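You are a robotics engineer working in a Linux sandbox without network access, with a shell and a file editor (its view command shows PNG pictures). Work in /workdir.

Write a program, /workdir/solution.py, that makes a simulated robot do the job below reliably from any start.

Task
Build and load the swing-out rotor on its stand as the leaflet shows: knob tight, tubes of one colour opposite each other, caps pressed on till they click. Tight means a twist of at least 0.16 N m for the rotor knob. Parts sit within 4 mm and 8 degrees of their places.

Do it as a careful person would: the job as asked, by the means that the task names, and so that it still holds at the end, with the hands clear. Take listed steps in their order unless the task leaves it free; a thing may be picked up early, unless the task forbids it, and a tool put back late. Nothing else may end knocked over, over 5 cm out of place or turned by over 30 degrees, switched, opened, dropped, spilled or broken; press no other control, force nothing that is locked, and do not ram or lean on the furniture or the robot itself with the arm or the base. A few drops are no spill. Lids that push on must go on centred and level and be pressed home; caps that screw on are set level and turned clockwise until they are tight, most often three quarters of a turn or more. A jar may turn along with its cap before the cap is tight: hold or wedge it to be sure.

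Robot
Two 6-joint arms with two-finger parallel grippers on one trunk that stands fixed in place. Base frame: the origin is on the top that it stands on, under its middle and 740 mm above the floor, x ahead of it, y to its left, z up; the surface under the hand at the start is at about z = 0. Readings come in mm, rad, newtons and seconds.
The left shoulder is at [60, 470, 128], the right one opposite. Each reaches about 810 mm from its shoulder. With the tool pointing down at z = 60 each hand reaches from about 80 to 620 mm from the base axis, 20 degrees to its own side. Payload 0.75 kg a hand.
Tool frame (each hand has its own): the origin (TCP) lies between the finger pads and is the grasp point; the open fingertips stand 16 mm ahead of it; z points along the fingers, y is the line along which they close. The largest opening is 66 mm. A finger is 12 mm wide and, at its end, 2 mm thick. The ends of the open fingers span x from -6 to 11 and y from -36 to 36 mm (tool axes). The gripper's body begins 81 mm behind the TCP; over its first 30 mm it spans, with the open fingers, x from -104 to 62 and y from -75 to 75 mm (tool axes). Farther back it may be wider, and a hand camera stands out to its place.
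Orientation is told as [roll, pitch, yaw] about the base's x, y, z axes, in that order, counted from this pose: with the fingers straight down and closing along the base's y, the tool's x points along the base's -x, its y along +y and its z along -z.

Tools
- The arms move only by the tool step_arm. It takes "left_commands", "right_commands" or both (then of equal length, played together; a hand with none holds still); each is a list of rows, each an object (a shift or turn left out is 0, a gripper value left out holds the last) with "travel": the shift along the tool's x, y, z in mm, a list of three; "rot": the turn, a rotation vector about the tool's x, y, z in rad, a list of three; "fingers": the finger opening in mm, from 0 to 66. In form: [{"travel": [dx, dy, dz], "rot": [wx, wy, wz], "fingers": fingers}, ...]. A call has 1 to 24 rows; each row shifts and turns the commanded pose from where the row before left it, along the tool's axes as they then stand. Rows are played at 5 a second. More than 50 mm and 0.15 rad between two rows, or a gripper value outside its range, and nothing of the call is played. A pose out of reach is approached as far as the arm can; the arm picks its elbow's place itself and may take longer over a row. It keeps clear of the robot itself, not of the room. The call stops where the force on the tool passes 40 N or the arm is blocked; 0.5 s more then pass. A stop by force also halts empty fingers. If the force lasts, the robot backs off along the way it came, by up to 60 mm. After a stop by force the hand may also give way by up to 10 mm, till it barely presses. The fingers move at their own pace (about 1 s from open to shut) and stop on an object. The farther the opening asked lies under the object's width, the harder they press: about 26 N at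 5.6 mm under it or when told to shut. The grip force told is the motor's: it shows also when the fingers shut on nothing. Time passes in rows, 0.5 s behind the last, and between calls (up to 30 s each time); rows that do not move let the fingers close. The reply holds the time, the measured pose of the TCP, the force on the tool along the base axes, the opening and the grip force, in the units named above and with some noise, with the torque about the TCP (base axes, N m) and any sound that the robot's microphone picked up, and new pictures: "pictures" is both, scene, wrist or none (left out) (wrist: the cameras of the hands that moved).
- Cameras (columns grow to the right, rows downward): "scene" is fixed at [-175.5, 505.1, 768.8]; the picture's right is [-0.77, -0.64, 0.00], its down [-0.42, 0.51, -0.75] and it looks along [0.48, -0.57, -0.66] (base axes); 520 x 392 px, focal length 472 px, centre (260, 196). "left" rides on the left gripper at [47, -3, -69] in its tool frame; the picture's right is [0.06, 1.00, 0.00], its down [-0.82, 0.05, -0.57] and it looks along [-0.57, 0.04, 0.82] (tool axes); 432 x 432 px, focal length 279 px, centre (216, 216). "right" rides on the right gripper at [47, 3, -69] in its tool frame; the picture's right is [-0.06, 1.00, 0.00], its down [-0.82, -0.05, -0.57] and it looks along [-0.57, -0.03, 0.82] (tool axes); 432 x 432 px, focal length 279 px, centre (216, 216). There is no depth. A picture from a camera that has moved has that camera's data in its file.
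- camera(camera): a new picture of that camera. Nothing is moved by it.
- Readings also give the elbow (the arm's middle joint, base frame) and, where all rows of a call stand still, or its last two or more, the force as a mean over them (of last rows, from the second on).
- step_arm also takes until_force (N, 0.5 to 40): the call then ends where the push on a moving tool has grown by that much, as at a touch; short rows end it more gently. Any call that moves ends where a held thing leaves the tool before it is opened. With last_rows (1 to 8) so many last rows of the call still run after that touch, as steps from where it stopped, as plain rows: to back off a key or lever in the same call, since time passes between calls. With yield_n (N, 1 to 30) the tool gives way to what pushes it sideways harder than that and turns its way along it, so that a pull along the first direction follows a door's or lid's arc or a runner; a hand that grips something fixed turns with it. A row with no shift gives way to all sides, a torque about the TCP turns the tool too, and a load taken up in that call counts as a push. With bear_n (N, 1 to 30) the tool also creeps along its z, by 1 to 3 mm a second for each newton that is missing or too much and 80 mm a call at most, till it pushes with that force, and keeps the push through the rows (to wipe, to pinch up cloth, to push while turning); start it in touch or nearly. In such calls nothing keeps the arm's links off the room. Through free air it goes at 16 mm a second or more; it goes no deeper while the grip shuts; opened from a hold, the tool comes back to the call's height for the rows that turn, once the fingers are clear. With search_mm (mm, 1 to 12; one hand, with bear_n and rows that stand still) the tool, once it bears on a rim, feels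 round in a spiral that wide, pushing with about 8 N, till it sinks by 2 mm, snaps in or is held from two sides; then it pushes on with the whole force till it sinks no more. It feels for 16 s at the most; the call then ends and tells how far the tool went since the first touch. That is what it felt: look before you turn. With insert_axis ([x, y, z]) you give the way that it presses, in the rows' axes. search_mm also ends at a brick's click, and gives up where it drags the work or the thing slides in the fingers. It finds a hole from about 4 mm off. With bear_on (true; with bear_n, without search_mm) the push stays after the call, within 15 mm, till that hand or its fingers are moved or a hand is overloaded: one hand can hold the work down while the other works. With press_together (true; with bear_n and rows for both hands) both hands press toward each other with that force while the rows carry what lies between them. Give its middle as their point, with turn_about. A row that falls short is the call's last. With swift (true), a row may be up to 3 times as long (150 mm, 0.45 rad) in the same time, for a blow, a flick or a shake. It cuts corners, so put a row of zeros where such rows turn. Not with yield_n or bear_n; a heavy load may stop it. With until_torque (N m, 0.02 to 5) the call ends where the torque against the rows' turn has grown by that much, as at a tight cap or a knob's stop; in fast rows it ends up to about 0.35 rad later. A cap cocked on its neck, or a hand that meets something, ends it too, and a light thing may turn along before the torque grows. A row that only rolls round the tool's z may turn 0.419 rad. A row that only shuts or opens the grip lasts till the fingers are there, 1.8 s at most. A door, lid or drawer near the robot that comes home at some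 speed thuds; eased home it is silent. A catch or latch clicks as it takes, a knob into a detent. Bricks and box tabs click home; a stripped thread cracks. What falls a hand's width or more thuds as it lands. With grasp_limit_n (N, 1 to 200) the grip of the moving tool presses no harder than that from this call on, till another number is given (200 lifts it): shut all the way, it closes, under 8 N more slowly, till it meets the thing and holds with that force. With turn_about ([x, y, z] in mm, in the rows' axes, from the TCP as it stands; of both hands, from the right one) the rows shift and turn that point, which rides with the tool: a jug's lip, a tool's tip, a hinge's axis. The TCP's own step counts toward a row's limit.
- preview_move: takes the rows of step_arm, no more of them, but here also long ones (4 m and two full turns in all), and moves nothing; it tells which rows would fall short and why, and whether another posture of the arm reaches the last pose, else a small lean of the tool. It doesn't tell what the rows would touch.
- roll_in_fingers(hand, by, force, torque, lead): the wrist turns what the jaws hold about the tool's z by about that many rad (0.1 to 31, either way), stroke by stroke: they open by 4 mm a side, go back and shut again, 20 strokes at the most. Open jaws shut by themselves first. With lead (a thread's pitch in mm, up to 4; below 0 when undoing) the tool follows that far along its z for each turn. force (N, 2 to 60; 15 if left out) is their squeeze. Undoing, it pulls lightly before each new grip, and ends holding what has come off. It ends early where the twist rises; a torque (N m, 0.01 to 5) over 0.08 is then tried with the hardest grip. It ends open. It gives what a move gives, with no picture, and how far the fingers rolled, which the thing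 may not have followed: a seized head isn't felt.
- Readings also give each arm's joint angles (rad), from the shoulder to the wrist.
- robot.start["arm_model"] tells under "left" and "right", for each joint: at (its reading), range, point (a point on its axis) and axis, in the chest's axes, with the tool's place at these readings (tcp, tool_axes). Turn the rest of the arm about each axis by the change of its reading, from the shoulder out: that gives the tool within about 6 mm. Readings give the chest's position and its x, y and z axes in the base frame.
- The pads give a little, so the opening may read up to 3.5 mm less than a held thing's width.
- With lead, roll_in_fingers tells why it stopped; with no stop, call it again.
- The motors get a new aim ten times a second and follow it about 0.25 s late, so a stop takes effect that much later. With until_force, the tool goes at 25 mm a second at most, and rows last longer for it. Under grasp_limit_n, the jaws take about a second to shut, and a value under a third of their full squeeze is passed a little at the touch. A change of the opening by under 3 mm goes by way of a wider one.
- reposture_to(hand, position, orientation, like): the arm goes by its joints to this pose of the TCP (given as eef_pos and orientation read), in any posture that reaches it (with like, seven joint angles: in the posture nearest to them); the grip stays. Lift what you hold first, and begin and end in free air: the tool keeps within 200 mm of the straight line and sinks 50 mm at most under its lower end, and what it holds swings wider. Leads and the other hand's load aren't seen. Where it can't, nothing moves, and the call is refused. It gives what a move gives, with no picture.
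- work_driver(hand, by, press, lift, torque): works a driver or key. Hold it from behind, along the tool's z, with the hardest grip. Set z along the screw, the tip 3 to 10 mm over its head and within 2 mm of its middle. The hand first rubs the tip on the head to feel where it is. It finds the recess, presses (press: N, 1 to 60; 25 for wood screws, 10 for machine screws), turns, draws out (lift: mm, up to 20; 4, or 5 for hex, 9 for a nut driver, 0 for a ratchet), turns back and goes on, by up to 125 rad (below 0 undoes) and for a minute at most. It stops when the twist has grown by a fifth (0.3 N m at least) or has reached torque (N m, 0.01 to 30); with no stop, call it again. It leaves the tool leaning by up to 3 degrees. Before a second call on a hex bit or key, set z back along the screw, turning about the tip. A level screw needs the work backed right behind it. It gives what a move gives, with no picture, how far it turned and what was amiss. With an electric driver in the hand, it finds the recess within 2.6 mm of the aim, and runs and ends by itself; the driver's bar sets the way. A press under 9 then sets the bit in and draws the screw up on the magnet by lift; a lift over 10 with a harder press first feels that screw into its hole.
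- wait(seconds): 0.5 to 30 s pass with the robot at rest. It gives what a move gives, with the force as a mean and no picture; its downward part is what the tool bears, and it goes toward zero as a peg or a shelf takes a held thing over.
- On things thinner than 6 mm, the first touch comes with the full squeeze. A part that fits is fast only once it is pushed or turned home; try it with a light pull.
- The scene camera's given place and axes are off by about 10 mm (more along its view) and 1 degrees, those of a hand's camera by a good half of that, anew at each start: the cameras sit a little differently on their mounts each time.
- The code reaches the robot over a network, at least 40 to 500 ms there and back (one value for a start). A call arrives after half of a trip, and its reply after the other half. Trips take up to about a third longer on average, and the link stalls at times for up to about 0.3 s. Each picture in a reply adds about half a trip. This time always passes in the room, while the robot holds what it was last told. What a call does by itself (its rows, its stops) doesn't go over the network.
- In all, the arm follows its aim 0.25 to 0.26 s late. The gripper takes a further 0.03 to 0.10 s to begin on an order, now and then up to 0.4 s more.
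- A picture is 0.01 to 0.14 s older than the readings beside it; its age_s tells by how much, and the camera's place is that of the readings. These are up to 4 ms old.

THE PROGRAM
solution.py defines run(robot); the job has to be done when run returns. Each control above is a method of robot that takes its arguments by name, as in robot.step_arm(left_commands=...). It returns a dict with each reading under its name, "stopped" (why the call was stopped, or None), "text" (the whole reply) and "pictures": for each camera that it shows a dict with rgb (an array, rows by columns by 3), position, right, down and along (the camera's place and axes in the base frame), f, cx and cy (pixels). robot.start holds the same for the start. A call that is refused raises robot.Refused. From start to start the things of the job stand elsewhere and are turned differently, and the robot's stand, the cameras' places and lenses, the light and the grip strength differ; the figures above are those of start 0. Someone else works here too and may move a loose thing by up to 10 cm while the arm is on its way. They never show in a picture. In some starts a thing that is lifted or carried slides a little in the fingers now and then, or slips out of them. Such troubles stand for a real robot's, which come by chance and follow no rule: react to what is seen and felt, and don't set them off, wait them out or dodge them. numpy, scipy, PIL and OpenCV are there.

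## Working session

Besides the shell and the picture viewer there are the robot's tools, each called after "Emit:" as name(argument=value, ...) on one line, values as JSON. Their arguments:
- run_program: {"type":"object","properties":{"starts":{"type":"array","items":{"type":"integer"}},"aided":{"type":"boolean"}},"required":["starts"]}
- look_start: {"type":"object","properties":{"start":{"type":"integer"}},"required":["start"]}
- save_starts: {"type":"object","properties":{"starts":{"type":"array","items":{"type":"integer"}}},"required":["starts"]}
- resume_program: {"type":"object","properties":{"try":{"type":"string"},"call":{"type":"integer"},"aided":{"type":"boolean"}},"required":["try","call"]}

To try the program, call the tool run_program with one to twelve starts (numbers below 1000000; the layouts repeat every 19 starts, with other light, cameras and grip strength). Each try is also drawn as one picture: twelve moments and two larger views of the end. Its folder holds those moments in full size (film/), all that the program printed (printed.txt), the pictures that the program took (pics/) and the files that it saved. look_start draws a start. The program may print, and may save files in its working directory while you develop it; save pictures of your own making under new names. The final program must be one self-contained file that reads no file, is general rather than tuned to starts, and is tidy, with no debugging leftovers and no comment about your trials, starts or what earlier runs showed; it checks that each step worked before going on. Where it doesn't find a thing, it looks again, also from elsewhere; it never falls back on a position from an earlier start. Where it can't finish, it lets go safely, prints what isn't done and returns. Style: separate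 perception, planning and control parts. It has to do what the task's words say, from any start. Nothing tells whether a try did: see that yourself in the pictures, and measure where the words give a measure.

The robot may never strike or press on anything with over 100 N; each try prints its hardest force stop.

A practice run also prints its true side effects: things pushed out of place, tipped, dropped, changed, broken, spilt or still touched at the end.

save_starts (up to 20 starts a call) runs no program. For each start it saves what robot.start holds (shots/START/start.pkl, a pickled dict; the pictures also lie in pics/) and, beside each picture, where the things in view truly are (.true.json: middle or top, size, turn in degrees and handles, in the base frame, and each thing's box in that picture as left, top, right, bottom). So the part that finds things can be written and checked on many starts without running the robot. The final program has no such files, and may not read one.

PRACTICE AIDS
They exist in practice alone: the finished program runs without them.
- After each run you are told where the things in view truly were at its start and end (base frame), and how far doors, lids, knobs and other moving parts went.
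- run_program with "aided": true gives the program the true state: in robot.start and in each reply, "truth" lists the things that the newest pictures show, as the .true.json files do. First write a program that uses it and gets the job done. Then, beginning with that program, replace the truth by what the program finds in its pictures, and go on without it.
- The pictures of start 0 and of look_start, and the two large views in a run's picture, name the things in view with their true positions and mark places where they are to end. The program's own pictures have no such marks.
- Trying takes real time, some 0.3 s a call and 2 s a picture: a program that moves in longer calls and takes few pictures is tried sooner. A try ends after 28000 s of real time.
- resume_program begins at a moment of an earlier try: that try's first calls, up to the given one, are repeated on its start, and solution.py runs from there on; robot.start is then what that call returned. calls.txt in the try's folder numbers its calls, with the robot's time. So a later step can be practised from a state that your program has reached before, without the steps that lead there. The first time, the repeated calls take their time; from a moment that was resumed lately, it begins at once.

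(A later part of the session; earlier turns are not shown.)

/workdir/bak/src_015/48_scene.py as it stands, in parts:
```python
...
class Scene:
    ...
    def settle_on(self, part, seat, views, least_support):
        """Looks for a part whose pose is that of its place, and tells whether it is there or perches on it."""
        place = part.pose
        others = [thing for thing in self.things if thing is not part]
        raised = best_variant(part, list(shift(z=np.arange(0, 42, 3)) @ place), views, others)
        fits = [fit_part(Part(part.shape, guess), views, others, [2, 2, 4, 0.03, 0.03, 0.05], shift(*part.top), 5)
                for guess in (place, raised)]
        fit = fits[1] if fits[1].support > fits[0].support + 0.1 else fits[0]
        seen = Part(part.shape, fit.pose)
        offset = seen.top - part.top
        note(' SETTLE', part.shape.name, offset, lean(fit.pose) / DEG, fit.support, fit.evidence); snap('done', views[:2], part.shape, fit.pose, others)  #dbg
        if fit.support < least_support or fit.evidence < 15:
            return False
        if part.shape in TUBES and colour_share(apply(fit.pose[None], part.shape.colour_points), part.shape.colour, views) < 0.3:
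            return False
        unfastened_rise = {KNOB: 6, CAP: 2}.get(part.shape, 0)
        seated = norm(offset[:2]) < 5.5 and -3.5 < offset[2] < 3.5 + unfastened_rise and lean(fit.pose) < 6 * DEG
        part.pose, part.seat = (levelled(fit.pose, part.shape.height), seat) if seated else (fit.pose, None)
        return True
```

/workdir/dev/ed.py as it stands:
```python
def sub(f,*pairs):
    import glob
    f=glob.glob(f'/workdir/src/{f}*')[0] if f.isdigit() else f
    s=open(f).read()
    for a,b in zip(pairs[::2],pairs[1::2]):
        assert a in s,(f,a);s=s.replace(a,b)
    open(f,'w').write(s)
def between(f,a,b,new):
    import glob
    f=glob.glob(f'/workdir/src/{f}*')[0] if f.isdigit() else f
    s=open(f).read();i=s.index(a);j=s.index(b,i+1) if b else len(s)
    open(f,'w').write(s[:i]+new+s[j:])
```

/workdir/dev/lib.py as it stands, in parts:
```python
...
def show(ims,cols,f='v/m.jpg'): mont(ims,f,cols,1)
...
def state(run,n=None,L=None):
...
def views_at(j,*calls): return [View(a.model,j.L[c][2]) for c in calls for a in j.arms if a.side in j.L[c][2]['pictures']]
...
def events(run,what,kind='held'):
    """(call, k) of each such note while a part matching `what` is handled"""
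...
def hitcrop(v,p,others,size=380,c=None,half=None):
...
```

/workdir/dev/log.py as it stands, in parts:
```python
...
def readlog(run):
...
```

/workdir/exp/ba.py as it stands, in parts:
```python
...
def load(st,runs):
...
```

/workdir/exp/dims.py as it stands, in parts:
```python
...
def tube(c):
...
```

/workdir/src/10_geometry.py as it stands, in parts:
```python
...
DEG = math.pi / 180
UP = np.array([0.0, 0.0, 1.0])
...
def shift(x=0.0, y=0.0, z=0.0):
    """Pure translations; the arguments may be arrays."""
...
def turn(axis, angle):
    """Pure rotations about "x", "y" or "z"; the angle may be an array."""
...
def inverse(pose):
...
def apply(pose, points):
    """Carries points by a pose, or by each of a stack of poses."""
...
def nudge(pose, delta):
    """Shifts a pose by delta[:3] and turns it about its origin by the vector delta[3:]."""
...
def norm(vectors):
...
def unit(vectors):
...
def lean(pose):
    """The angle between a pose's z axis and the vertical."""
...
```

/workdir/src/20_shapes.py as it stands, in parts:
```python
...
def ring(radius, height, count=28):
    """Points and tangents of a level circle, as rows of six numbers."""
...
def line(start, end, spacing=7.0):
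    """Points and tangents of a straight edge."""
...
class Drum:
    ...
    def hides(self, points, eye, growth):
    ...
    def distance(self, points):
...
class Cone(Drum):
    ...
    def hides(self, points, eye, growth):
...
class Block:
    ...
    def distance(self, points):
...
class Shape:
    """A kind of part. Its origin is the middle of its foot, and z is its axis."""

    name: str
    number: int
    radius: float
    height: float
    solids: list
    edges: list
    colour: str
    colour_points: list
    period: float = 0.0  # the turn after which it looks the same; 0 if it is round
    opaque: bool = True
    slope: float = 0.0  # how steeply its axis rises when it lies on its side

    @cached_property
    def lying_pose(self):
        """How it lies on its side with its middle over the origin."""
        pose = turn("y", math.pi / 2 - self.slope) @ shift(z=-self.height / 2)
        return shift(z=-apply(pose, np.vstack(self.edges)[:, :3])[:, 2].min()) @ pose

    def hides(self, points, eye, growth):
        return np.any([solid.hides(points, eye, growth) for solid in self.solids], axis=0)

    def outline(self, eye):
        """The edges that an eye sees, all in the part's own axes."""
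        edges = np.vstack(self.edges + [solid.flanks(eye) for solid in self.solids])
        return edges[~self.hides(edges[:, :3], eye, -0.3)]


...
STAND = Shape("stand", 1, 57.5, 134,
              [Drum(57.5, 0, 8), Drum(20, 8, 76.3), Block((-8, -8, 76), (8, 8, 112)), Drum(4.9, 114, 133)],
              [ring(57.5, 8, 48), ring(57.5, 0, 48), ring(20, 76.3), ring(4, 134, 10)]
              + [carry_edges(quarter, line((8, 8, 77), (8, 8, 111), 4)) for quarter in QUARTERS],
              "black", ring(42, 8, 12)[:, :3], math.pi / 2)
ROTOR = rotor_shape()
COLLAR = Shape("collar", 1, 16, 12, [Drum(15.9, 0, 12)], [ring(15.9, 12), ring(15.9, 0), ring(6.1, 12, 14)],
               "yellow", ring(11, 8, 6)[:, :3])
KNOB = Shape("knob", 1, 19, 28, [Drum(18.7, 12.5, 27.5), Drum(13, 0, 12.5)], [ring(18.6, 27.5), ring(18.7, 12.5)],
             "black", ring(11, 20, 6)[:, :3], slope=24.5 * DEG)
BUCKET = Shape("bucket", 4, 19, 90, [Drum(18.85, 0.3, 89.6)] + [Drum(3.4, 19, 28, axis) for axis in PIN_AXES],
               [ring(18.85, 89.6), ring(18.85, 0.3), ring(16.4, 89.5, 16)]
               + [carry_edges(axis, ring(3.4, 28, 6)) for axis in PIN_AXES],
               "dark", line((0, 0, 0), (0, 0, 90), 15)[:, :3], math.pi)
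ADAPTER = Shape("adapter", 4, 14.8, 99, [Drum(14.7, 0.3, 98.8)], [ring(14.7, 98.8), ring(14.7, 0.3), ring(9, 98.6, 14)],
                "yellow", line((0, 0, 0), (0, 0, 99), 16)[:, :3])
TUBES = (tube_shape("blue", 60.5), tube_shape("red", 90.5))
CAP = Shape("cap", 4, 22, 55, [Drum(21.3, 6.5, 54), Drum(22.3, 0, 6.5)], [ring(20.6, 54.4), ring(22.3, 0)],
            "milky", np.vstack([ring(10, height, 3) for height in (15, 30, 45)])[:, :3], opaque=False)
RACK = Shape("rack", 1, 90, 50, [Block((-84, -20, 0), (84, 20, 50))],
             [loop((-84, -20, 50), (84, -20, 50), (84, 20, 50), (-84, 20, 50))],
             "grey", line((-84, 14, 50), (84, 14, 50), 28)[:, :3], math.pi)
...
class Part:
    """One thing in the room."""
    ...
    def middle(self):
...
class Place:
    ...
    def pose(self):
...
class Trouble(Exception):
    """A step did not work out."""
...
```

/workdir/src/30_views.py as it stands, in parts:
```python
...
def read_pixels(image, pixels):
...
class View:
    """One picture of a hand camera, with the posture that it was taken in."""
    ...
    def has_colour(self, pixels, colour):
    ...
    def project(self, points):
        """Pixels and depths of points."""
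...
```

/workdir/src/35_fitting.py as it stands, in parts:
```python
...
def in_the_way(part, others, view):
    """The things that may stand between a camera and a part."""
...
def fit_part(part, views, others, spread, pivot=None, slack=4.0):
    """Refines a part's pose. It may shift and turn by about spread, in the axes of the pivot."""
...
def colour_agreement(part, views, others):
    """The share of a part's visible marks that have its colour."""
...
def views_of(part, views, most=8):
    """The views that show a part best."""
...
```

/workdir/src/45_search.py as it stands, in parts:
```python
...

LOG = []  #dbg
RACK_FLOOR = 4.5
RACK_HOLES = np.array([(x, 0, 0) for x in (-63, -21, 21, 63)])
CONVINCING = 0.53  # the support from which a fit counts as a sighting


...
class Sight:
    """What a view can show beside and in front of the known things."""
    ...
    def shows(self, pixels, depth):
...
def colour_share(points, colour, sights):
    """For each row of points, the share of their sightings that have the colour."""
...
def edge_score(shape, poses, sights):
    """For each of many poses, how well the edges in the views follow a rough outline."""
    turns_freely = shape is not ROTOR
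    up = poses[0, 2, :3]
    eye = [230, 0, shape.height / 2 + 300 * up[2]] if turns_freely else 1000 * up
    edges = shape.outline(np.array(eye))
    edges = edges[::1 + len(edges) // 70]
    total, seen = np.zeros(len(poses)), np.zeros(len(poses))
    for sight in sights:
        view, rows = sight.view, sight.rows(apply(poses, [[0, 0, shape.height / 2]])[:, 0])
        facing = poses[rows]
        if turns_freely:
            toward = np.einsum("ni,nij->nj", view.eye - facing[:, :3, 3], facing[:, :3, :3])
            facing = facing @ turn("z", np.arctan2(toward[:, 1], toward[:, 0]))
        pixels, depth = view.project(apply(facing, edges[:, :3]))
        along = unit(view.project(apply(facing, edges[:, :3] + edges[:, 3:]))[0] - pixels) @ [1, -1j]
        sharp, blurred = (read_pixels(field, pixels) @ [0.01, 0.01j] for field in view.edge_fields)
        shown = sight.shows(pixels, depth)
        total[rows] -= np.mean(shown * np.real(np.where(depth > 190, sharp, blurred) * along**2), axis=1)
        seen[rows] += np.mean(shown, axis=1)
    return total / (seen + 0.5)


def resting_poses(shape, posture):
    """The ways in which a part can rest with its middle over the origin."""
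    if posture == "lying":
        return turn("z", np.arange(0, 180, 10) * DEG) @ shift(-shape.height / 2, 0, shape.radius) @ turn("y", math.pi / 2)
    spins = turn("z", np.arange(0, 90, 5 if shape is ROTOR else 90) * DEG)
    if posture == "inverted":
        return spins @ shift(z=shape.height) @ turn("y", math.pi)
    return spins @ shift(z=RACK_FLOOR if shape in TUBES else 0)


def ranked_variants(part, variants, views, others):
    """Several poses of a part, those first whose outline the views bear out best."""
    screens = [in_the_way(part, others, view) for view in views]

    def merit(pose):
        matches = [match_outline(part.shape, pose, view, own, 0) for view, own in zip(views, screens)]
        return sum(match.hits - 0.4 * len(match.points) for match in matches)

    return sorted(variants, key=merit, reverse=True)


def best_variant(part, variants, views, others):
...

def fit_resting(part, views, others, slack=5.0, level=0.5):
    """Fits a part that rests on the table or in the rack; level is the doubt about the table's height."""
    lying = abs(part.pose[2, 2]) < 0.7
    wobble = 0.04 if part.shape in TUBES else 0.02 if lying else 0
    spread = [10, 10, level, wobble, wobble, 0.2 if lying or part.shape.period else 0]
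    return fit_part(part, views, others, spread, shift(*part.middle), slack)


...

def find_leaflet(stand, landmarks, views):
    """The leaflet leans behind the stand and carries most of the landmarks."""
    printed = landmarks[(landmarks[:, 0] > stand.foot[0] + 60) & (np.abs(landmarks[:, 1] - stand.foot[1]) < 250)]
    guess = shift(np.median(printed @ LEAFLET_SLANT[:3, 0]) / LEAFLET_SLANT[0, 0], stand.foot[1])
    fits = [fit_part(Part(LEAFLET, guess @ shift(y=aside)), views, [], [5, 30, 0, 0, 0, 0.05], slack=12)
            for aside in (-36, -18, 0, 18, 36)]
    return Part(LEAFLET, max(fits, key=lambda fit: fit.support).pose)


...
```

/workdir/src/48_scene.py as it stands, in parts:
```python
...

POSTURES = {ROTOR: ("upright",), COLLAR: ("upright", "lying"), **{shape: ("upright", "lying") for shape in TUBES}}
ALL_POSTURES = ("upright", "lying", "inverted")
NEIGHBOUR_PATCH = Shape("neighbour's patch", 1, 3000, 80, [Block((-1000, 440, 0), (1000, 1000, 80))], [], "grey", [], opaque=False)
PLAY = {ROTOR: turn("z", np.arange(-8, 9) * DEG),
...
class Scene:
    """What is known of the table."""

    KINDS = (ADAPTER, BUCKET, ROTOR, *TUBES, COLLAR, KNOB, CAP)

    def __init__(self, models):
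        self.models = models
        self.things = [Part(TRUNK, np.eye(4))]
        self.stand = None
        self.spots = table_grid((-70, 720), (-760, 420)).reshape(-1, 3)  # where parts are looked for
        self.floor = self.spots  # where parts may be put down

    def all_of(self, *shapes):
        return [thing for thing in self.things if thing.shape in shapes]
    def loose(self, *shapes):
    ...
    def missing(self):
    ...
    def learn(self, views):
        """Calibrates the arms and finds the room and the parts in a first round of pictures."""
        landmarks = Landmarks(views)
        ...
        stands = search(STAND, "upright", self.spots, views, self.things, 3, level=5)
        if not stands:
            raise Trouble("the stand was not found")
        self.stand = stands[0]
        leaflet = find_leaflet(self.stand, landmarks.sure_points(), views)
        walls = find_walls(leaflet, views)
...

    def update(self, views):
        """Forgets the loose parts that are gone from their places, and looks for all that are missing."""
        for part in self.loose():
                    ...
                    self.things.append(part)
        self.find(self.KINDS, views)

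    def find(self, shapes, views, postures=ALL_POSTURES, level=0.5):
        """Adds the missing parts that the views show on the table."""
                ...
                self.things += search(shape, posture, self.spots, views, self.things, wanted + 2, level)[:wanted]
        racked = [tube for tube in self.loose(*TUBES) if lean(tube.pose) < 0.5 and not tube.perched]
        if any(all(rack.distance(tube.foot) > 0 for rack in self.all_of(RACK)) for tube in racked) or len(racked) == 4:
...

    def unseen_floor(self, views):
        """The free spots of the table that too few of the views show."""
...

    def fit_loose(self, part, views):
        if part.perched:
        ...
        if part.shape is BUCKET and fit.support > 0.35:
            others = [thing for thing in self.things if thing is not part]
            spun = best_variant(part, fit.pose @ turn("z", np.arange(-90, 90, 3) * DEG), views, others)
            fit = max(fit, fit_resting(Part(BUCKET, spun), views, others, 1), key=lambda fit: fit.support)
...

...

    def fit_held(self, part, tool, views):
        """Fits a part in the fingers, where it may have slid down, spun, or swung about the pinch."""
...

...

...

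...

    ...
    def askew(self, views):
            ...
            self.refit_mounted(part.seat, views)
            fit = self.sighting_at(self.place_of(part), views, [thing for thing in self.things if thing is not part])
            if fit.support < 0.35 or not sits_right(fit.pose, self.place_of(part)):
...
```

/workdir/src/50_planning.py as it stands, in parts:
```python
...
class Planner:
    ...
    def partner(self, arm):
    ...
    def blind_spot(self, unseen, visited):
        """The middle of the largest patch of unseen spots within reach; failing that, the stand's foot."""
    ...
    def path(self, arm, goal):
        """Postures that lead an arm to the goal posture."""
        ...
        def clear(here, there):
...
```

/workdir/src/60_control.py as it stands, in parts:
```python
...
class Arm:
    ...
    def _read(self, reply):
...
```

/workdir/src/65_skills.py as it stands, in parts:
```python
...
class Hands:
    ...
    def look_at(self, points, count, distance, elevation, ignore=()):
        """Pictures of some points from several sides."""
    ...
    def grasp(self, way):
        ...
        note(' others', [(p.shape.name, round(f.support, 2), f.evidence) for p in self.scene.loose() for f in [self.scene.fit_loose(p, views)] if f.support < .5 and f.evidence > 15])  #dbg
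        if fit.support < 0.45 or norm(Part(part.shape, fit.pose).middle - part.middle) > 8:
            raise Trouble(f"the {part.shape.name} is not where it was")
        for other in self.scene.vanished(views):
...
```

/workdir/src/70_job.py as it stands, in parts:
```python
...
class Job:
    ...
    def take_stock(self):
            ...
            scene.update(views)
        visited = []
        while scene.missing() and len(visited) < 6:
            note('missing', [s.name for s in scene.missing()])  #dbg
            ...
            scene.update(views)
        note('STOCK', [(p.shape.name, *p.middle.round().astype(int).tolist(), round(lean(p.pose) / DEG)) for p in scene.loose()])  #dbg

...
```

View /workdir/v/m.jpg

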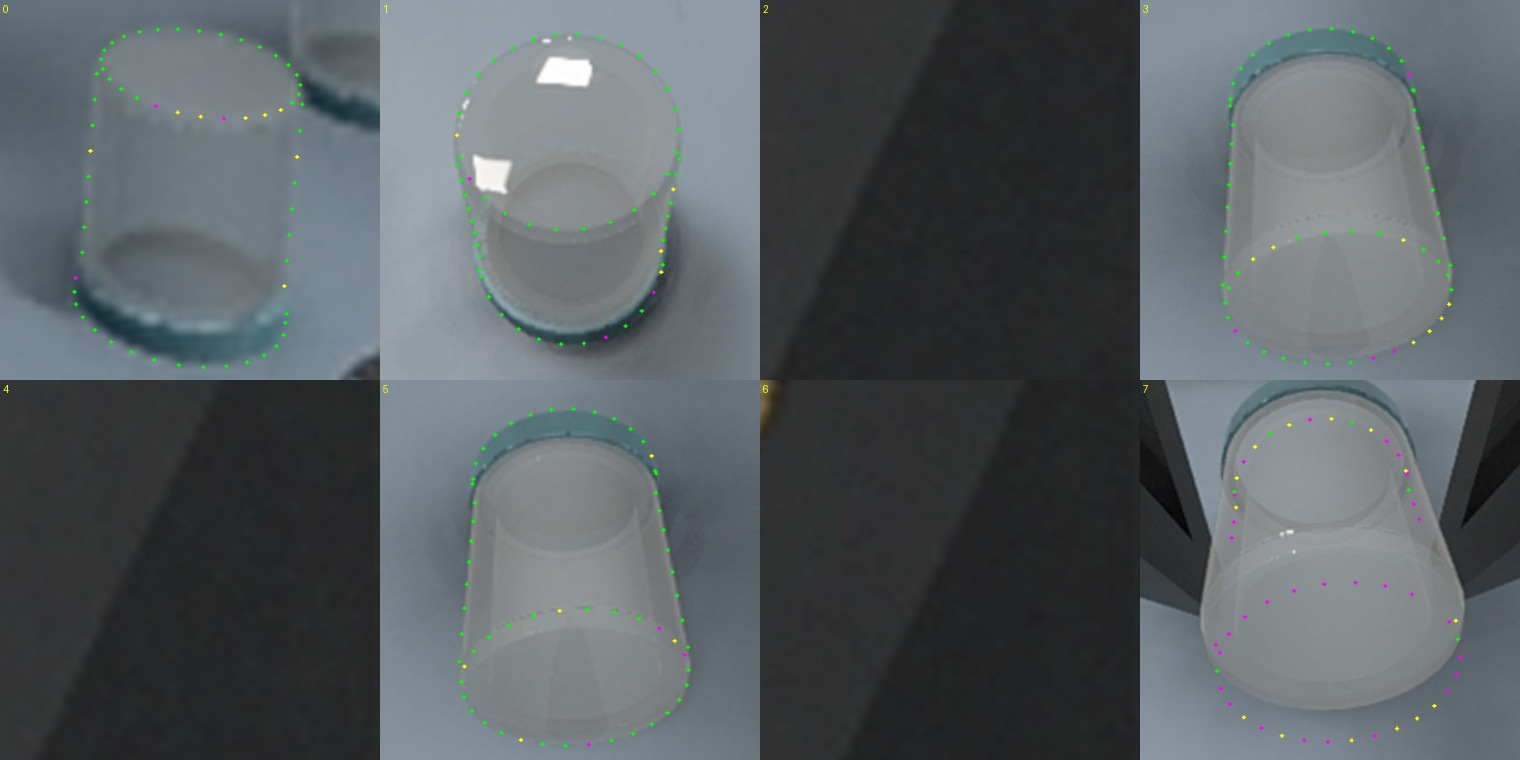

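```bash
cd /workdir && cat dev/bench.py; cat exp/log.py 2>/dev/null || cat dev/log.py; python - <<'EOF'
import json,glob
d=json.load(open(glob.glob('/workdir/shots/4/pics/*scene.true.json')[0]))
print(str(d)[:900])
EOF
```

```text
exec(open('/workdir/dev/lib.py').read())
import re,resource
def note(*a): pass
def first_views(run,count=None):
    L=readlog(run)
    class R: start=L[0][2]
    j=Job(R());V=[];last={}
    end=int(re.search(r'\[(\d+) \d+s\] (STOCK|missing)',open(f'runs/{run}/printed.txt').read()+'[70 1s] STOCK').group(1))
    for e in L[1:end+1]:
        for a in j.arms: a._read(e[2])
        for a in j.arms:
            if a.side in e[2]['pictures']: v=View(a.model,e[2]);v.screens=[j.planner.partner(a).balls];V.append(v)
    return j,V
def one(run):
    j,V=first_views(run);t=time.time();j.scene.learn(V)
    pickle.dump(([(p.shape.name,p.pose) for p in j.scene.things],LOG,[a.model.errors for a in j.arms],[v.jitter for v in V]),open(f'/tmp/b_{run}.pkl','wb'))
    good={};bad=[]
    for e in LOG:
        if any(p.shape.name==e[0] and norm(p.middle-e[2:5])<6 for p in j.scene.things): good.setdefault(e[0][:3],[]).append(e[5:8])
        elif e[7]>.45: bad.append(e)
    print(run,f'{time.time()-t:.0f}s',[s.name for s in j.scene.missing()],' '.join(k+'/'.join(str(int(100*x)) for x in np.min(v,0)) for k,v in good.items()),str(bad).replace('np.float64','')[:300],flush=True)
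if __name__=='__main__':
    from multiprocessing import Pool
    runs=[os.path.basename(d) for p in sys.argv[1:] for d in sorted(glob.glob('runs/'+p))]
    Pool(2,maxtasksperchild=1).map(one,runs,1)
import pickle,cv2,glob
def readlog(run):
    f=open(glob.glob(f'/workdir/runs/{run}')[0]+'/log.pkl','rb');L=[]
    while True:
        try: e=pickle.load(f)
        except Exception: break
        for p in e[2]['pictures'].values(): p['rgb']=cv2.imdecode(p['rgb'],1)
        if 'refused' not in e[2]: L.append(e)
    return L
{'time_s': 0.0, 'things': [{'name': 'rotor', 'centre': [311.0, 126.0, 19.0], 'size': [168.0, 168.0, 38.0], 'yaw': -111.0, 'tilt': 0, 'foot_top_z': [0.0, 38.0], 'box': [188, 244, 257, 304]}, {'name': 'brass collar', 'centre': [111.0, -278.0, 6.0], 'size': [32.0, 32.0, 12.0], 'yaw': -13.0, 'tilt': 0, 'foot_top_z': [0.0, 12.0], 'box': [361, 213, 373, 224]}, {'name': 'rotor bucket', 'centre': [235.0, -377.0, 45.0], 'size': [38.0, 56.0, 90.0], 'yaw': 79.0, 'tilt': 0, 'foot_top_z': [0.0, 90.0], 'box': [340, 159, 357, 188]}, {'name': 'tube adapter', 'centre': [328.0, -499.0, 50.0], 'size': [30.0, 30.0, 99.0], 'yaw': 144.0, 'tilt': 0, 'foot_top_z': [0.0, 99.0], 'box': [336, 128, 348, 157]}, {'name': 'red sample tube', 'centre': [105.0, 129.0, 65.0], 'size': [22.0, 22.0, 120.0], 'yaw': -88.0, 'tilt': 2, 'foot_top_z': [5.0, 125.0], 'box': [284, 285, 294, 311]}, {'name': 'rotor bucket', 'centre': [
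```

```bash
cd /workdir && export OMP_NUM_THREADS=1; cat > /tmp/e2.py <<'EOF'
exec(open('/workdir/dev/ed.py').read())
sub('20','[ring(20.6, 54.4), ring(22.3, 0)]','[ring(20.6, 54.4), ring(21.6, 6.6), ring(22.3, 0)]')
EOF
python /tmp/e2.py; cat > dev/flipbench.py <<'EOF'
exec(open('/workdir/dev/lib.py').read())
def note(*a): pass
def one(run):
    L=readlog(run);out=[]
    for c,k in events(run,'cap|bucket|adapter|knob','refit'):
        j=state(run,c-1,L);V=views_at(j,c-1,c)
        d,v,p=min(((norm(p.middle-apply(v.tool,[0,0,80])),v,p) for v in V for p in j.scene.loose(CAP,BUCKET,ADAPTER,KNOB)),key=lambda x:x[0])
        f=j.scene.fit_loose(p,[v]);p.pose=f.pose@shift(z=p.shape.height)@turn('y',math.pi);g=j.scene.fit_loose(p,[v])
        out.append((p.shape.name,Part(p.shape,f.pose).posture,f.support,f.evidence*(f.support-.5)-g.evidence*(g.support-.5),run,c))
    return out
if __name__=='__main__':
    from multiprocessing import Pool
    runs=[os.path.basename(d) for p in sys.argv[1:] for d in sorted(glob.glob('runs/'+p))]
    R=sum(Pool(2,maxtasksperchild=1).map(one,runs,1),[])
    for k in sorted({r[:2] for r in R}):
        A=np.array([r[2:4] for r in R if r[:2]==k and r[2]>.45]);print(k,len(A),np.percentile(A,[0,5,50],axis=0).T.round(2).tolist())
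EOF
timeout 570 python dev/flipbench.py '018*'
```

```text
('adapter', 'lying') 1 [[0.85, 0.85, 0.85], [0.9, 0.9, 0.9]]
('adapter', 'upright') 39 [[0.86, 0.89, 0.93], [1.23, 2.13, 5.13]]
('bucket', 'lying') 6 [[0.78, 0.78, 0.82], [3.85, 3.9, 7.04]]
('bucket', 'upright') 47 [[0.78, 0.81, 0.89], [4.95, 6.54, 10.4]]
('cap', 'lying') 5 [[0.79, 0.79, 0.82], [15.55, 15.65, 16.32]]
('cap', 'upright') 37 [[0.56, 0.73, 0.81], [2.7, 9.59, 20.32]]
('knob', 'upright') 18 [[0.76, 0.81, 0.86], [9.79, 9.84, 16.51]]
```

```bash
cd /workdir && export OMP_NUM_THREADS=1; cat > /tmp/a.py <<'EOF'
exec(open('/workdir/dev/lib.py').read())
ims=[]
for run,sel in (('018_start47',[0,1]),('018_start40',[0,2]),('018_start56',[1])):
  L=readlog(run);ev=events(run,'adapter','refit')
  for c,k in [ev[i] for i in sel]:
    j=state(run,c-1,L);V=views_at(j,c-1,c)
    d,v,p=min(((norm(p.middle-apply(v.tool,[0,0,80])),v,p) for v in V for p in j.scene.loose(ADAPTER)),key=lambda x:x[0]);p.pose=j.scene.fit_loose(p,[v]).pose
    ims+=[hitcrop(v,p,j.scene.things,300,p.top,26)]
    if p.posture=='lying':
        W=views_of(p,views_at(j,*range(1,90)),5);ims+=[hitcrop(v,p,j.scene.things,300) for v in W]
show(ims,5)
EOF
python /tmp/a.py
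```

```text
(no output)
```

View /workdir/v/m.jpg

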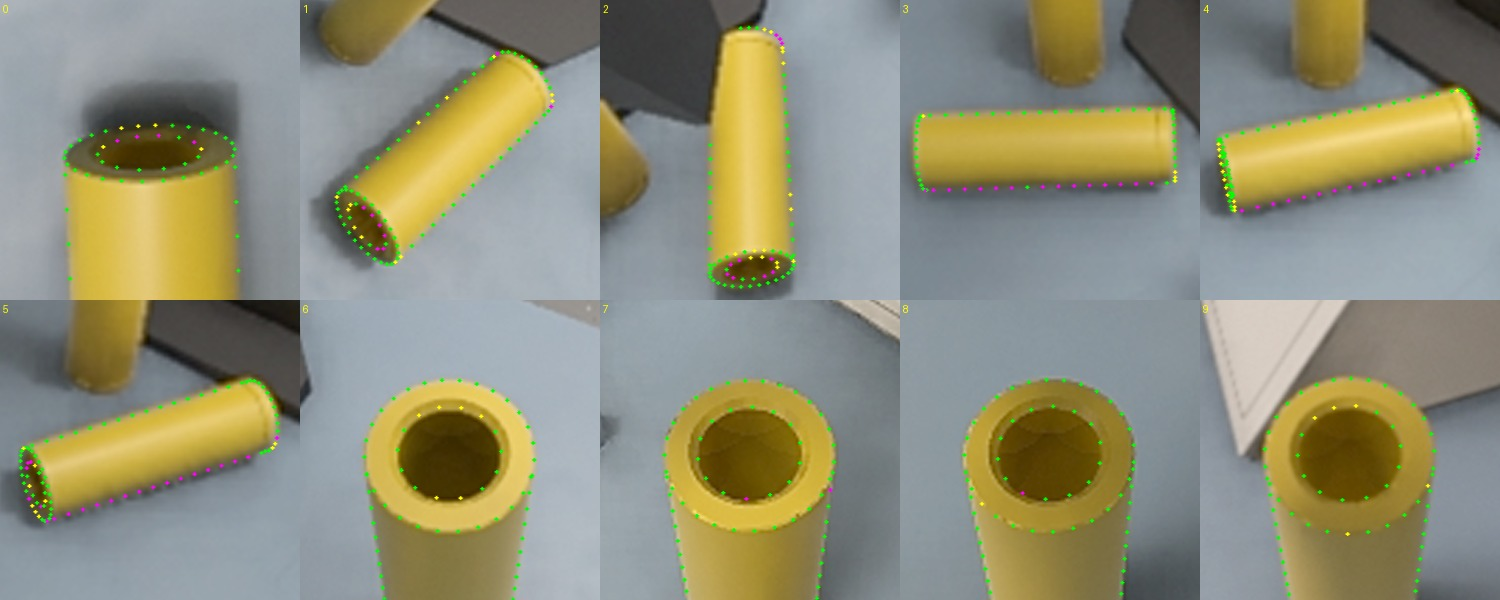

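```bash
cd /workdir && export OMP_NUM_THREADS=1; cat > /tmp/e3.py <<'EOF'
exec(open('/workdir/dev/ed.py').read())
sub('45','''CONVINCING = 0.53  # the support from which a fit counts as a sighting
''','''# The supports from which a fit is worth a closer look, will do after one, and needs none.
FAINT, CONVINCING, CERTAIN = 0.35, 0.53, 0.6
''')
between('45','def resting_poses','def ranked_variants','''def resting_poses(shape, posture):
    """The ways in which a part can rest with its middle over the origin."""
    if posture == "lying":
        return turn("z", np.arange(0, 360, 10) * DEG) @ shape.lying_pose
    spins = turn("z", np.arange(0, 90, 5 if shape is ROTOR else 90) * DEG)
    if posture == "inverted":
        return spins @ shape.end_for_end
    return spins @ shift(z=RACK_FLOOR if shape in TUBES else 0)


''')
between('45','def fit_resting','def find_leaflet','''def fit_resting(part, views, others, slack=6.0, level=0.5):
    """Fits a part that is not held; level is the doubt about the table's height."""
    lying = part.posture == "lying"
    wobble = 0.04 if part.shape in TUBES else 0.02 if lying else 0
    spread = [10, 10, level, wobble, wobble, 0.2 if lying or part.shape.period else 0]
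    return fit_part(part, views, others, [4, 4, 3, 0.07, 0.07, 0.1] if part.perched else spread, shift(*part.middle), slack)


def fit_with_spin(part, views, others, level):
    """Fits a part that is not held, and searches for its spin where that shows only faintly."""
    fit = fit_resting(part, views, others, level=level)
    if part.shape in (BUCKET, STAND) and fit.support > FAINT:
        spun = best_variant(part, fit.pose @ turn("z", np.arange(-0.5, 0.5, 1 / 60) * part.shape.period), views, others)
        return max(fit_resting(Part(part.shape, spun), views, others, 1.5, level), fit, key=lambda fit: fit.support)
    return fit


def bore_evidence(part, views, others):
    """How much the views speak for a dark bore in an adapter's top; below 0 they show a plain face."""
    points = apply(part.pose, np.vstack([ring(radius, part.shape.height, 8) for radius in (3, 12.5)])[:, :3])
    total = 0.0
    for view in views:
        pixels = view.project(points)[0]
        hidden = any(screen.hides(points, view.eye).any() for screen in in_the_way(part, others, view))
        if unit(view.eye - part.top) @ part.pose[:3, 2] > 0.25 and view.shows(pixels).all() and not hidden:
            bore, rim = np.median(read_pixels(view.smooth, pixels)[:, 1].reshape(2, -1), axis=1) + 1
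            total += 35 * np.clip(math.log(rim / bore) - 0.15, -0.15, 0.15)
    return total


def fit_either_way(part, views, others, level=0.5):
    """Fits a part that is not held, and turns it end for end if the views clearly ask for that."""
    shape = part.shape

    def merit(fit):
        return fit.evidence * (fit.support - 0.5) + (bore_evidence(Part(shape, fit.pose), views, others) if shape is ADAPTER else 0)

    fit = fit_with_spin(part, views, others, level)
    if shape in (BUCKET, ADAPTER, CAP) and fit.support > FAINT:
        turned = fit_with_spin(Part(shape, fit.pose @ shape.end_for_end), views, others, level)
        FLIPS.append((shape.name, merit(fit) - merit(turned)))  #dbg
        if merit(turned) > merit(fit) + 2:
            return turned
    return fit


@dataclass
class Sighting:
    part: Part
    support: float
    merit: float


def confirm(shape, guess, views, known, level):
    """Takes a roughly found part to its exact pose."""
    views = views_of(Part(shape, guess), views)
    fit = fit_either_way(Part(shape, guess), views, known, level)
    if FAINT < fit.support < CERTAIN + 0.08:
        retries = [fit_resting(Part(shape, shift(*aside) @ fit.pose), views, known, 3, level) for aside in ring(4, 0, 5)[:, :3]]
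        fit = max(fit, *retries, key=lambda fit: fit.support)
    part = Part(shape, fit.pose)
    merit = fit.support * colour_agreement(part, views, known) * fit.evidence / (fit.evidence + 30)
    return Sighting(part, fit.support * min(0.7 + fit.evidence / 120, 1), merit)


def unoccupied(shape, points, known):
    """Whether the known things leave room for the middle of a part at each of these points."""
    gaps = [thing.distance(points) for thing in known if not (shape in TUBES and thing.shape is RACK)]
    return np.min(gaps, axis=0) > min(shape.radius, shape.height / 2, 20) - 4


def pose_scores(shape, poses, sights, most):
    """Scores by colour and edges for those of the poses that match best in colour, and 0 for the others."""
    share = colour_share(apply(poses, shape.colour_points), shape.colour, sights)
    likely = np.argsort(-share)[:min(np.sum(share > 0.35), most)]
    scores = np.zeros(len(poses))
    for rows in np.array_split(likely, 1 + len(likely) // 1500) if len(likely) else ():
        scores[rows] = share[rows] * edge_score(shape, poses[rows], sights)
    return scores


def resting_guesses(shape, posture, spots, sights, known):
    """Poses in which a part may rest on the table, with their scores."""
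    rests = resting_poses(shape, posture)
    core = apply(rests[0], [[0, 0, shape.height / 2]])
    spots = spots[unoccupied(shape, spots + core, known)]
    if shape in TUBES and posture == "lying":
        lids = apply(rests, [np.mean(shape.colour_points, axis=0)])[:, 0]
        rests, core = shift(*-lids[:, :2].T) @ rests, lids[:1] * UP
    if len(rests) > 1:
        spots = spots[colour_share(spots[:, None] + core, shape.colour, sights) > 0.5]
    guesses = []
    for rest in rests:
        poses = shift(*spots.T) @ rest
        scores = pose_scores(shape, poses, sights, 16000 // len(rests))
        guesses.append((poses[scores > 0], scores[scores > 0]))
    return tuple(map(np.concatenate, zip(*guesses)))


def peaks(shape, poses, scores, most):
    """The best scoring poses that lie apart from each other."""
    middles, scores = apply(poses, [[0, 0, shape.height / 2]])[:, 0], scores.copy()
    found = []
    while len(found) < most and scores.max(initial=0) > 0.08:
        found.append(scores.argmax())
        scores[norm(middles - middles[found[-1]]) < 1.5 * shape.radius] = 0
    return found


def search(shape, posture, spots, views, known, most, level=0.5):
    """Looks for parts of one kind over spots of the table; returns the sightings, the best first."""
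    sights = [Sight(view, known) for view in views]
    poses, scores = resting_guesses(shape, posture, spots, sights, known)
    sightings = [confirm(shape, poses[index], views, known, level) for index in peaks(shape, poses, scores, most)]
    LOG.extend((shape.name, posture, *s.part.middle.round().astype(int).tolist(), round(scores[i], 2), round(s.merit, 2), round(s.support, 2), round(lean(s.part.pose) / DEG)) for s, i in zip(sightings, peaks(shape, poses, scores, most)))  #dbg
    return sorted((sighting for sighting in sightings if sighting.support > FAINT), key=lambda sighting: -sighting.merit)


''')
sub('45','LOG = []  #dbg','LOG, FLIPS = [], []  #dbg')
sub('20','''    @cached_property
    def lying_pose''','''    @cached_property
    def end_for_end(self):
        return shift(z=self.height) @ turn("y", math.pi)

    @cached_property
    def lying_pose''')
sub('48','''POSTURES = {ROTOR: ("upright",), COLLAR: ("upright", "lying"), **{shape: ("upright", "lying") for shape in TUBES}}
ALL_POSTURES = ("upright", "lying", "inverted")
''','''POSTURES = {"upright": (ADAPTER, BUCKET, ROTOR, *TUBES, COLLAR, KNOB, CAP),
            "lying": (ADAPTER, BUCKET, *TUBES, COLLAR, KNOB, CAP),
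            "inverted": (KNOB, CAP)}
''','''    KINDS = (ADAPTER, BUCKET, ROTOR, *TUBES, COLLAR, KNOB, CAP)
''','''    KINDS = POSTURES["upright"]
''','''        self.floor = self.spots  # where parts may be put down
''','''        self.floor = self.spots  # where parts may be put down
        self.hints = []  # sightings of missing parts that need a closer look, the best first
''','''        if not stands:
            raise Trouble("the stand was not found")
        self.stand = stands[0]
''','''        if not stands or stands[0].support < CONVINCING:
            raise Trouble("the stand was not found")
        self.stand = stands[0].part
''','''    def update(self, views):
''','''    def update(self, views, examined=()):
''','''        self.find(self.KINDS, views)
''','''        self.find(self.KINDS, views, examined=examined)
''')
between('48','    def find(','        racked = ','''    def find(self, shapes, views, postures=POSTURES, level=0.5, examined=()):
        """Adds the missing parts that the views show; less proof will do at points that were examined closely."""
        self.hints = []
        for posture, shape in itertools.product(postures, shapes):
            wanted = shape.number - len(self.all_of(shape))
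            if wanted and shape in POSTURES[posture]:
                sightings = search(shape, posture, self.spots, views, self.things, wanted + 2, level)
                self.things += [sighting.part for sighting in sightings if sighting.support > CERTAIN][:wanted]
                self.hints += sightings
        self.hints.sort(key=lambda hint: -hint.merit)
        for hint in filter(self.could_be, self.hints):
            if hint.support > CONVINCING and any(norm(point - hint.part.middle) < 40 for point in examined):
                self.things.append(hint.part)
        self.hints = list(filter(self.could_be, self.hints))
''')
sub('48','''    def unseen_floor(''','''    def could_be(self, hint):
        return hint.part.shape in self.missing() and unoccupied(hint.part.shape, hint.part.middle, self.things)

    def unseen_floor(''','if lean(tube.pose) < 0.5 and not tube.perched','if tube.posture == "upright" and not tube.perched')
between('48','    def fit_loose','    def fit_held','''    def others(self, part):
        return [thing for thing in self.things if thing is not part]

    def fit_loose(self, part, views):
        return fit_either_way(part, views, self.others(part))

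    def vanished(self, views):
        """The loose parts whose places these views show empty."""
        fits = [(part, fit_resting(part, views, self.things)) for part in self.loose()]
        return [part for part, fit in fits if fit.evidence > 40 and fit.support < 0.22]

''')
sub('48','''        others = [thing for thing in self.things if thing is not part]
''','''        others = self.others(part)
''','views, [thing for thing in self.things if thing is not part])','views, self.others(part))')
between('70','        visited = []\n',"        note('STOCK'",'''        examined, corners = [], []
        while scene.missing() and len(corners) < 6:
            hints = [hint.part for hint in scene.hints if all(norm(point - hint.part.middle) > 35 for point in examined)]
            note('missing', [s.name for s in scene.missing()], [(h.part.shape.name, *h.part.middle.round().astype(int).tolist(), round(lean(h.part.pose) / DEG), round(h.support, 2), round(h.merit, 2)) for h in scene.hints[:3]])  #dbg
            if hints and len(examined) < 2 + len(corners):
                examined.append(hints[0].middle)
                views += self.hands.look_at(apply(hints[0].pose, hints[0].shape.colour_points), 3, 190, 55 * DEG)
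            else:
                corners.append(self.planner.blind_spot(scene.unseen_floor(views), corners))
                views += self.hands.look_at(corners[-1][None], 3, 290, 60 * DEG)
            scene.update(views, examined)
''')
sub('65','''        if fit.support < 0.45 or norm(Part(part.shape, fit.pose).middle - part.middle) > 8:
''','''        seen = Part(part.shape, fit.pose)
        if fit.support < 0.45 or max(norm(seen.top - part.top), norm(seen.foot - part.foot)) > 10:
            part.pose = fit.pose
''')
sub('/workdir/dev/bench.py','''str(bad)''','''{k:round(min(f[1] for f in FLIPS if f[0]==k)) for k in ('cap','bucket','adapter')},str(bad)''')
EOF
python /tmp/e3.py; timeout 580 python dev/bench.py '018*' 2>&1 | cut -c1-420
```

```text
018_start38 52s [] sta45/64/81 ada57/74/78 buc45/72/75 rot32/75/79 blu34/65/73 red34/62/70 col67/83/88 kno54/73/79 cap45/62/73 {'cap': 75, 'bucket': 60, 'adapter': -35} []
018_start40 53s [] sta40/64/81 ada57/72/81 buc37/68/79 rot32/73/84 blu41/67/71 red42/66/72 col54/77/93 kno61/80/88 cap45/72/80 {'cap': 114, 'bucket': 52, 'adapter': -36} [('knob', 'upright', -68, -40, 14, (0.12), (0.35), (0.58), 0)]
018_start45 55s [] sta32/54/73 ada45/81/85 buc39/68/75 rot35/65/77 blu41/66/71 red39/64/69 col77/80/85 kno67/78/84 cap31/47/74 {'cap': 52, 'bucket': 50, 'adapter': 58} [('knob', 'upright', 253, -177, 14, (0.12), (0.16), (0.49), 0), ('knob', 'upright', 657, -298, 14, (0.08), (0.35), (0.53), 0)]
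018_start42 61s [] sta42/56/82 ada54/63/75 buc27/47/69 rot38/84/85 blu35/63/68 red41/65/70 col68/77/84 kno56/73/80 cap38/56/72 {'cap': 70, 'bucket': -36, 'adapter': 61} []
018_start46 60s [] sta40/62/82 ada51/73/78 buc38/75/78 rot34/82/85 blu34/66/71 red44/68/72 col54/85/91 kno51/70/79 cap32/48/72 {'cap': 69, 'bucket': 48, 'adapter': -18} []
018_start47 82s [] sta34/62/79 ada55/71/74 buc41/69/73 rot32/77/84 blu28/54/66 red37/69/72 col63/79/89 kno64/80/87 cap40/59/78 {'cap': 95, 'bucket': -19, 'adapter': -65} [('adapter', 'upright', 178, -428, 52, (0.17), (0.44), (0.46), 180), ('collar', 'upright', 214, -348, 6, (0.25), (0.44), (0.47), 0), ('collar', 'upright', 136, -377, 6, (0.16), (0.4), (0.48), 0), ('adapter', 'lying', 151, -360, 15, (0.22), (0.39), (0
018_start50 68s [] sta35/66/82 ada55/74/78 buc40/70/77 rot36/75/81 blu39/68/73 red38/61/71 col56/65/87 kno60/80/87 cap42/65/74 {'cap': 50, 'bucket': 54, 'adapter': -32} []
018_start54 69s [] sta38/65/80 ada55/76/80 buc40/68/72 rot24/62/81 blu36/59/72 red35/61/75 col56/63/92 kno57/82/89 cap37/54/76 {'cap': 83, 'bucket': 42, 'adapter': -59} [('knob', 'upright', 246, -247, 14, (0.13), (0.28), (0.46), 0)]
018_start55 68s [] sta40/68/79 ada45/74/79 buc39/66/69 rot24/61/76 blu33/60/68 red33/64/68 col66/81/90 kno63/75/82 cap35/56/75 {'cap': 100, 'bucket': 58, 'adapter': 45} []
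018_start56 66s [] sta39/62/76 ada59/74/77 buc41/66/69 rot25/80/82 blu32/67/71 red36/64/69 col55/64/86 kno55/69/77 cap37/55/72 {'cap': 101, 'bucket': 43, 'adapter': -31} []
```

```bash
cd /workdir && export OMP_NUM_THREADS=1; cat > /tmp/e4.py <<'EOF'
exec(open('/workdir/dev/ed.py').read())
sub('45','0.35, 0.53, 0.6','0.35, 0.53, 0.62','CERTAIN + 0.08','CERTAIN + 0.06',
'''def search(shape''','''def tumbled_guesses(shape, spots, sights, known):
    """Poses in which a part may lean on or lie over other things, with their scores."""
    chance = np.random.default_rng(len(sights))
    cloud = spots[chance.integers(len(spots), size=300000)] + np.outer(chance.uniform(4, 160, 300000), UP)
    gaps = np.min([thing.distance(cloud) for thing in known], axis=0)
    cloud = cloud[(gaps > 3) & (gaps < 1.7 * shape.height + shape.radius)]
    cloud = cloud[np.argsort(-colour_share(cloud[:, None], shape.colour, sights))[:int(shape.height * shape.radius)]]
    spins = np.zeros((40000, 4, 4)) + np.eye(4)
    spins[:, :3, :3] = Rotation.random(len(spins), chance).as_matrix()
    poses = shift(*chance.choice(cloud, len(spins)).T) @ spins @ shift(*-chance.choice(shape.colour_points, len(spins)).T)
    middle = shift(z=shape.height / 2)

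    def scores_of(poses, most):
        return pose_scores(shape, poses, sights, most) * unoccupied(shape, (poses @ middle)[:, :3, 3], known)

    def climb(family, scores):
        for spread in (6, 4, 2.5, 1.5):
            steps = chance.normal(0, spread, (400, 6)) / np.repeat([1, 0.6 * max(shape.height, 2 * shape.radius)], 3)
            steps[:8] = 0
            parents = itertools.cycle(family[np.argsort(-scores)[:8]] @ middle)
            family = np.array([nudge(parent, step) for parent, step in zip(parents, steps)]) @ inverse(middle)
            scores = scores_of(family, 300)
        return family[scores.argmax()], scores.max()

    scores, middles = scores_of(poses, 5000), (poses @ middle)[:, :3, 3]
    guesses = [climb(poses, scores * (norm(middles - middles[index]) < 25)) for index in peaks(shape, poses, 2 * scores, 6)]
    return np.array([pose for pose, _ in guesses]).reshape(-1, 4, 4), np.array([score for _, score in guesses])


def search(shape''',
'''    poses, scores = resting_guesses(shape, posture, spots, sights, known)
''','''    if posture == "tumbled":
        poses, scores = tumbled_guesses(shape, spots, sights, known)
    else:
        poses, scores = resting_guesses(shape, posture, spots, sights, known)
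''',
'''    up = poses[0, 2, :3]
    eye = [230, 0, shape.height / 2 + 300 * up[2]] if turns_freely else 1000 * up
''','''    eye = [230, 0, shape.height / 2 + 300 * round(poses[:, 2, 2].mean())] if turns_freely else 1000 * UP
''')
sub('48','''            "inverted": (KNOB, CAP)}''','''            "inverted": (KNOB, CAP),
            "tumbled": (ADAPTER, BUCKET, ROTOR, *TUBES, COLLAR, KNOB, CAP)}''')
EOF
python /tmp/e4.py; cat >> dev/lib.py <<'EOF'
def views_between(j,lo,hi):
    V=[]
    for e in j.L[lo:hi+1]:
        if e[2]['pictures']:
            for a in j.arms: a._read(e[2])
            for a in j.arms:
                if a.side in e[2]['pictures']: v=View(a.model,e[2]);v.screens=[j.planner.partner(a).balls];V.append(v)
    return V
def plog(k=0.3): print(*[str(e).replace('np.float64','') for e in LOG if e[7]>k],sep='\n');LOG.clear()
EOF
cat > /tmp/a.py <<'EOF'
exec(open('/workdir/dev/lib.py').read())
def note(*a): pass
for f in sorted(glob.glob('/tmp/b_018*')): print([(n,round(lean(p)/DEG)) for n,p in pickle.load(open(f,'rb'))[0] if lean(p)>.2],end='')
j=state('018_start54',246);V=views_between(j,246,325);S=j.scene;t=time.time();S.update(V);print(time.time()-t,[s.name for s in S.missing()]);plog()
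for sh in (KNOB,CAP,BUCKET,ADAPTER,TUBES[0],TUBES[1]):
    p=S.loose(sh)[-1];t=time.time();search(sh,'tumbled',S.spots,V,S.others(p),3);print(sh.name,p.middle.round(),round(time.time()-t));plog(0)
EOF
python /tmp/a.py
```

```text
[][][('bucket', 90)][][][('adapter', 91)][][][][]27.74902606010437 []
('knob', 'upright', 128, -146, 14, (0.36), (0.5), (0.54), 0)
('knob', 'upright', 245, -244, 14, (0.13), (0.26), (0.49), 0)
('knob', 'upright', -57, 40, 14, (0.13), (0.32), (0.39), 0)
('knob', 'lying', 129, -149, 18, (0.27), (0.6), (0.68), 64)
('knob', 'lying', 301, 177, 17, (0.2), (0.32), (0.47), 65)
('knob', 'lying', 86, -624, 18, (0.19), (0.28), (0.32), 65)
knob [ 129. -149.   18.] 19
('knob', 'tumbled', 720, 123, 15, (0.51), (0.32), (0.47), 28)
('knob', 'tumbled', 136, -148, 9, (0.44), (0.43), (0.5), 164)
('knob', 'tumbled', 698, 139, 32, (0.38), (0.28), (0.38), 31)
cap [ 183. -410.   26.] 20
('cap', 'tumbled', 183, -410, 26, (0.46), (0.52), (0.75), 3)
('cap', 'tumbled', 468, -574, -20, (0.23), (0.21), (0.35), 165)
('cap', 'tumbled', 431, -522, 76, (0.12), (0.16), (0.29), 151)
bucket [482.  24.  46.] 27
('bucket', 'tumbled', 482, 24, 47, (0.48), (0.62), (0.67), 2)
('bucket', 'tumbled', 434, -143, 30, (0.24), (0.19), (0.59), 142)
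('bucket', 'tumbled', 98, -394, 80, (0.15), (0.34), (0.36), 80)
adapter [ 544. -465.   49.] 19
('adapter', 'tumbled', 544, -465, 50, (0.7), (0.74), (0.78), 2)
blue tube [292. 142.  64.] 24
('blue tube', 'tumbled', 293, 144, 174, (0.36), (0.47), (0.58), 179)
('blue tube', 'tumbled', 291, 156, 66, (0.34), (0.51), (0.64), 13)
('blue tube', 'tumbled', 292, 128, 67, (0.25), (0.5), (0.61), 17)
red tube [248. 213.  64.] 24
('red tube', 'tumbled', 247, 214, 65, (0.45), (0.72), (0.79), 2)
('red tube', 'tumbled', 252, 191, 76, (0.28), (0.41), (0.44), 28)
('red tube', 'tumbled', 235, 208, 172, (0.28), (0.41), (0.44), 165)
```

```bash
cd /workdir && export OMP_NUM_THREADS=1; cat > /tmp/a.py <<'EOF'
exec(open('/workdir/dev/lib.py').read())
def note(*a): pass
ims=[]
for run in ('018_start38','018_start42','018_start55'):
    L=readlog(run)
    for name in ('blue','red'):
        c=events(run,name)[0][0];j=state(run,c,L);a=[a for a in j.arms if a.load][0];p=a.load;V=views_at(j,c-1,c);v=[v for v in V if v.model is not a.model][0]
        px=v.project(apply(p.pose,line((0,0,0),(0,0,120),10)[:,:3]))[0];r,g,b=np.log(read_pixels(v.smooth,px)/v.model.table_colour+.05).T
        print(run,name,((r-b) if name=='blue' else (r-g)).round(2));ims.append(hitcrop(v,p,j.scene.things,250))
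    j=state(run,100,L);V=views_between(j,1,78)
    for p in j.scene.loose(*TUBES)[::2]:
        W=views_of(p,V);ims.append(hitcrop(W[3],p,[],250));print(p.shape.name,np.mean([v.has_colour(v.project(apply(p.pose,line((0,0,0),(0,0,120),10)[:,:3]))[0],p.shape.colour) for v in W],0))
show(ims,6)
EOF
python /tmp/a.py
```

```text
018_start38 blue [-0.2  -0.33 -0.31 -0.27 -0.3  -0.32  0.22  0.22  0.22  0.2   0.2  -0.77]
018_start38 red [ 0.46  0.58  0.58  0.6   0.57  0.53  0.5   0.48  0.47  0.12  0.03 -0.01]
blue tube [0.   0.   0.   0.   0.   0.75 0.88 0.25 0.25 0.5  1.   1.  ]
red tube [0.12 0.12 0.12 0.12 0.12 0.12 0.25 0.38 0.62 0.62 0.88 1.  ]
018_start42 blue [-0.24 -0.3  -0.32 -0.31 -0.28 -0.22  0.22  0.22  0.22  0.22  0.23 -0.81]
018_start42 red [0.43 0.59 0.59 0.59 0.57 0.61 0.59 0.61 0.59 0.11 0.11 1.05]
blue tube [0.   0.   0.   0.   0.   0.67 0.5  0.   0.   0.17 1.   1.  ]
red tube [0.   0.   0.   0.   0.   0.   0.33 0.33 0.83 0.67 0.83 1.  ]
018_start55 blue [-0.29 -0.33 -0.32 -0.22 -0.25 -0.27  0.19  0.2   0.2   0.21  0.2  -0.94]
018_start55 red [0.55 0.63 0.56 0.59 0.54 0.61 0.63 0.63 0.6  0.12 0.1  0.25]
blue tube [0.25 0.38 0.38 0.38 0.5  0.88 0.88 0.5  0.38 0.75 1.   0.88]
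red tube [0.   0.   0.   0.12 0.12 0.25 0.25 0.38 0.75 0.88 1.   1.  ]
```

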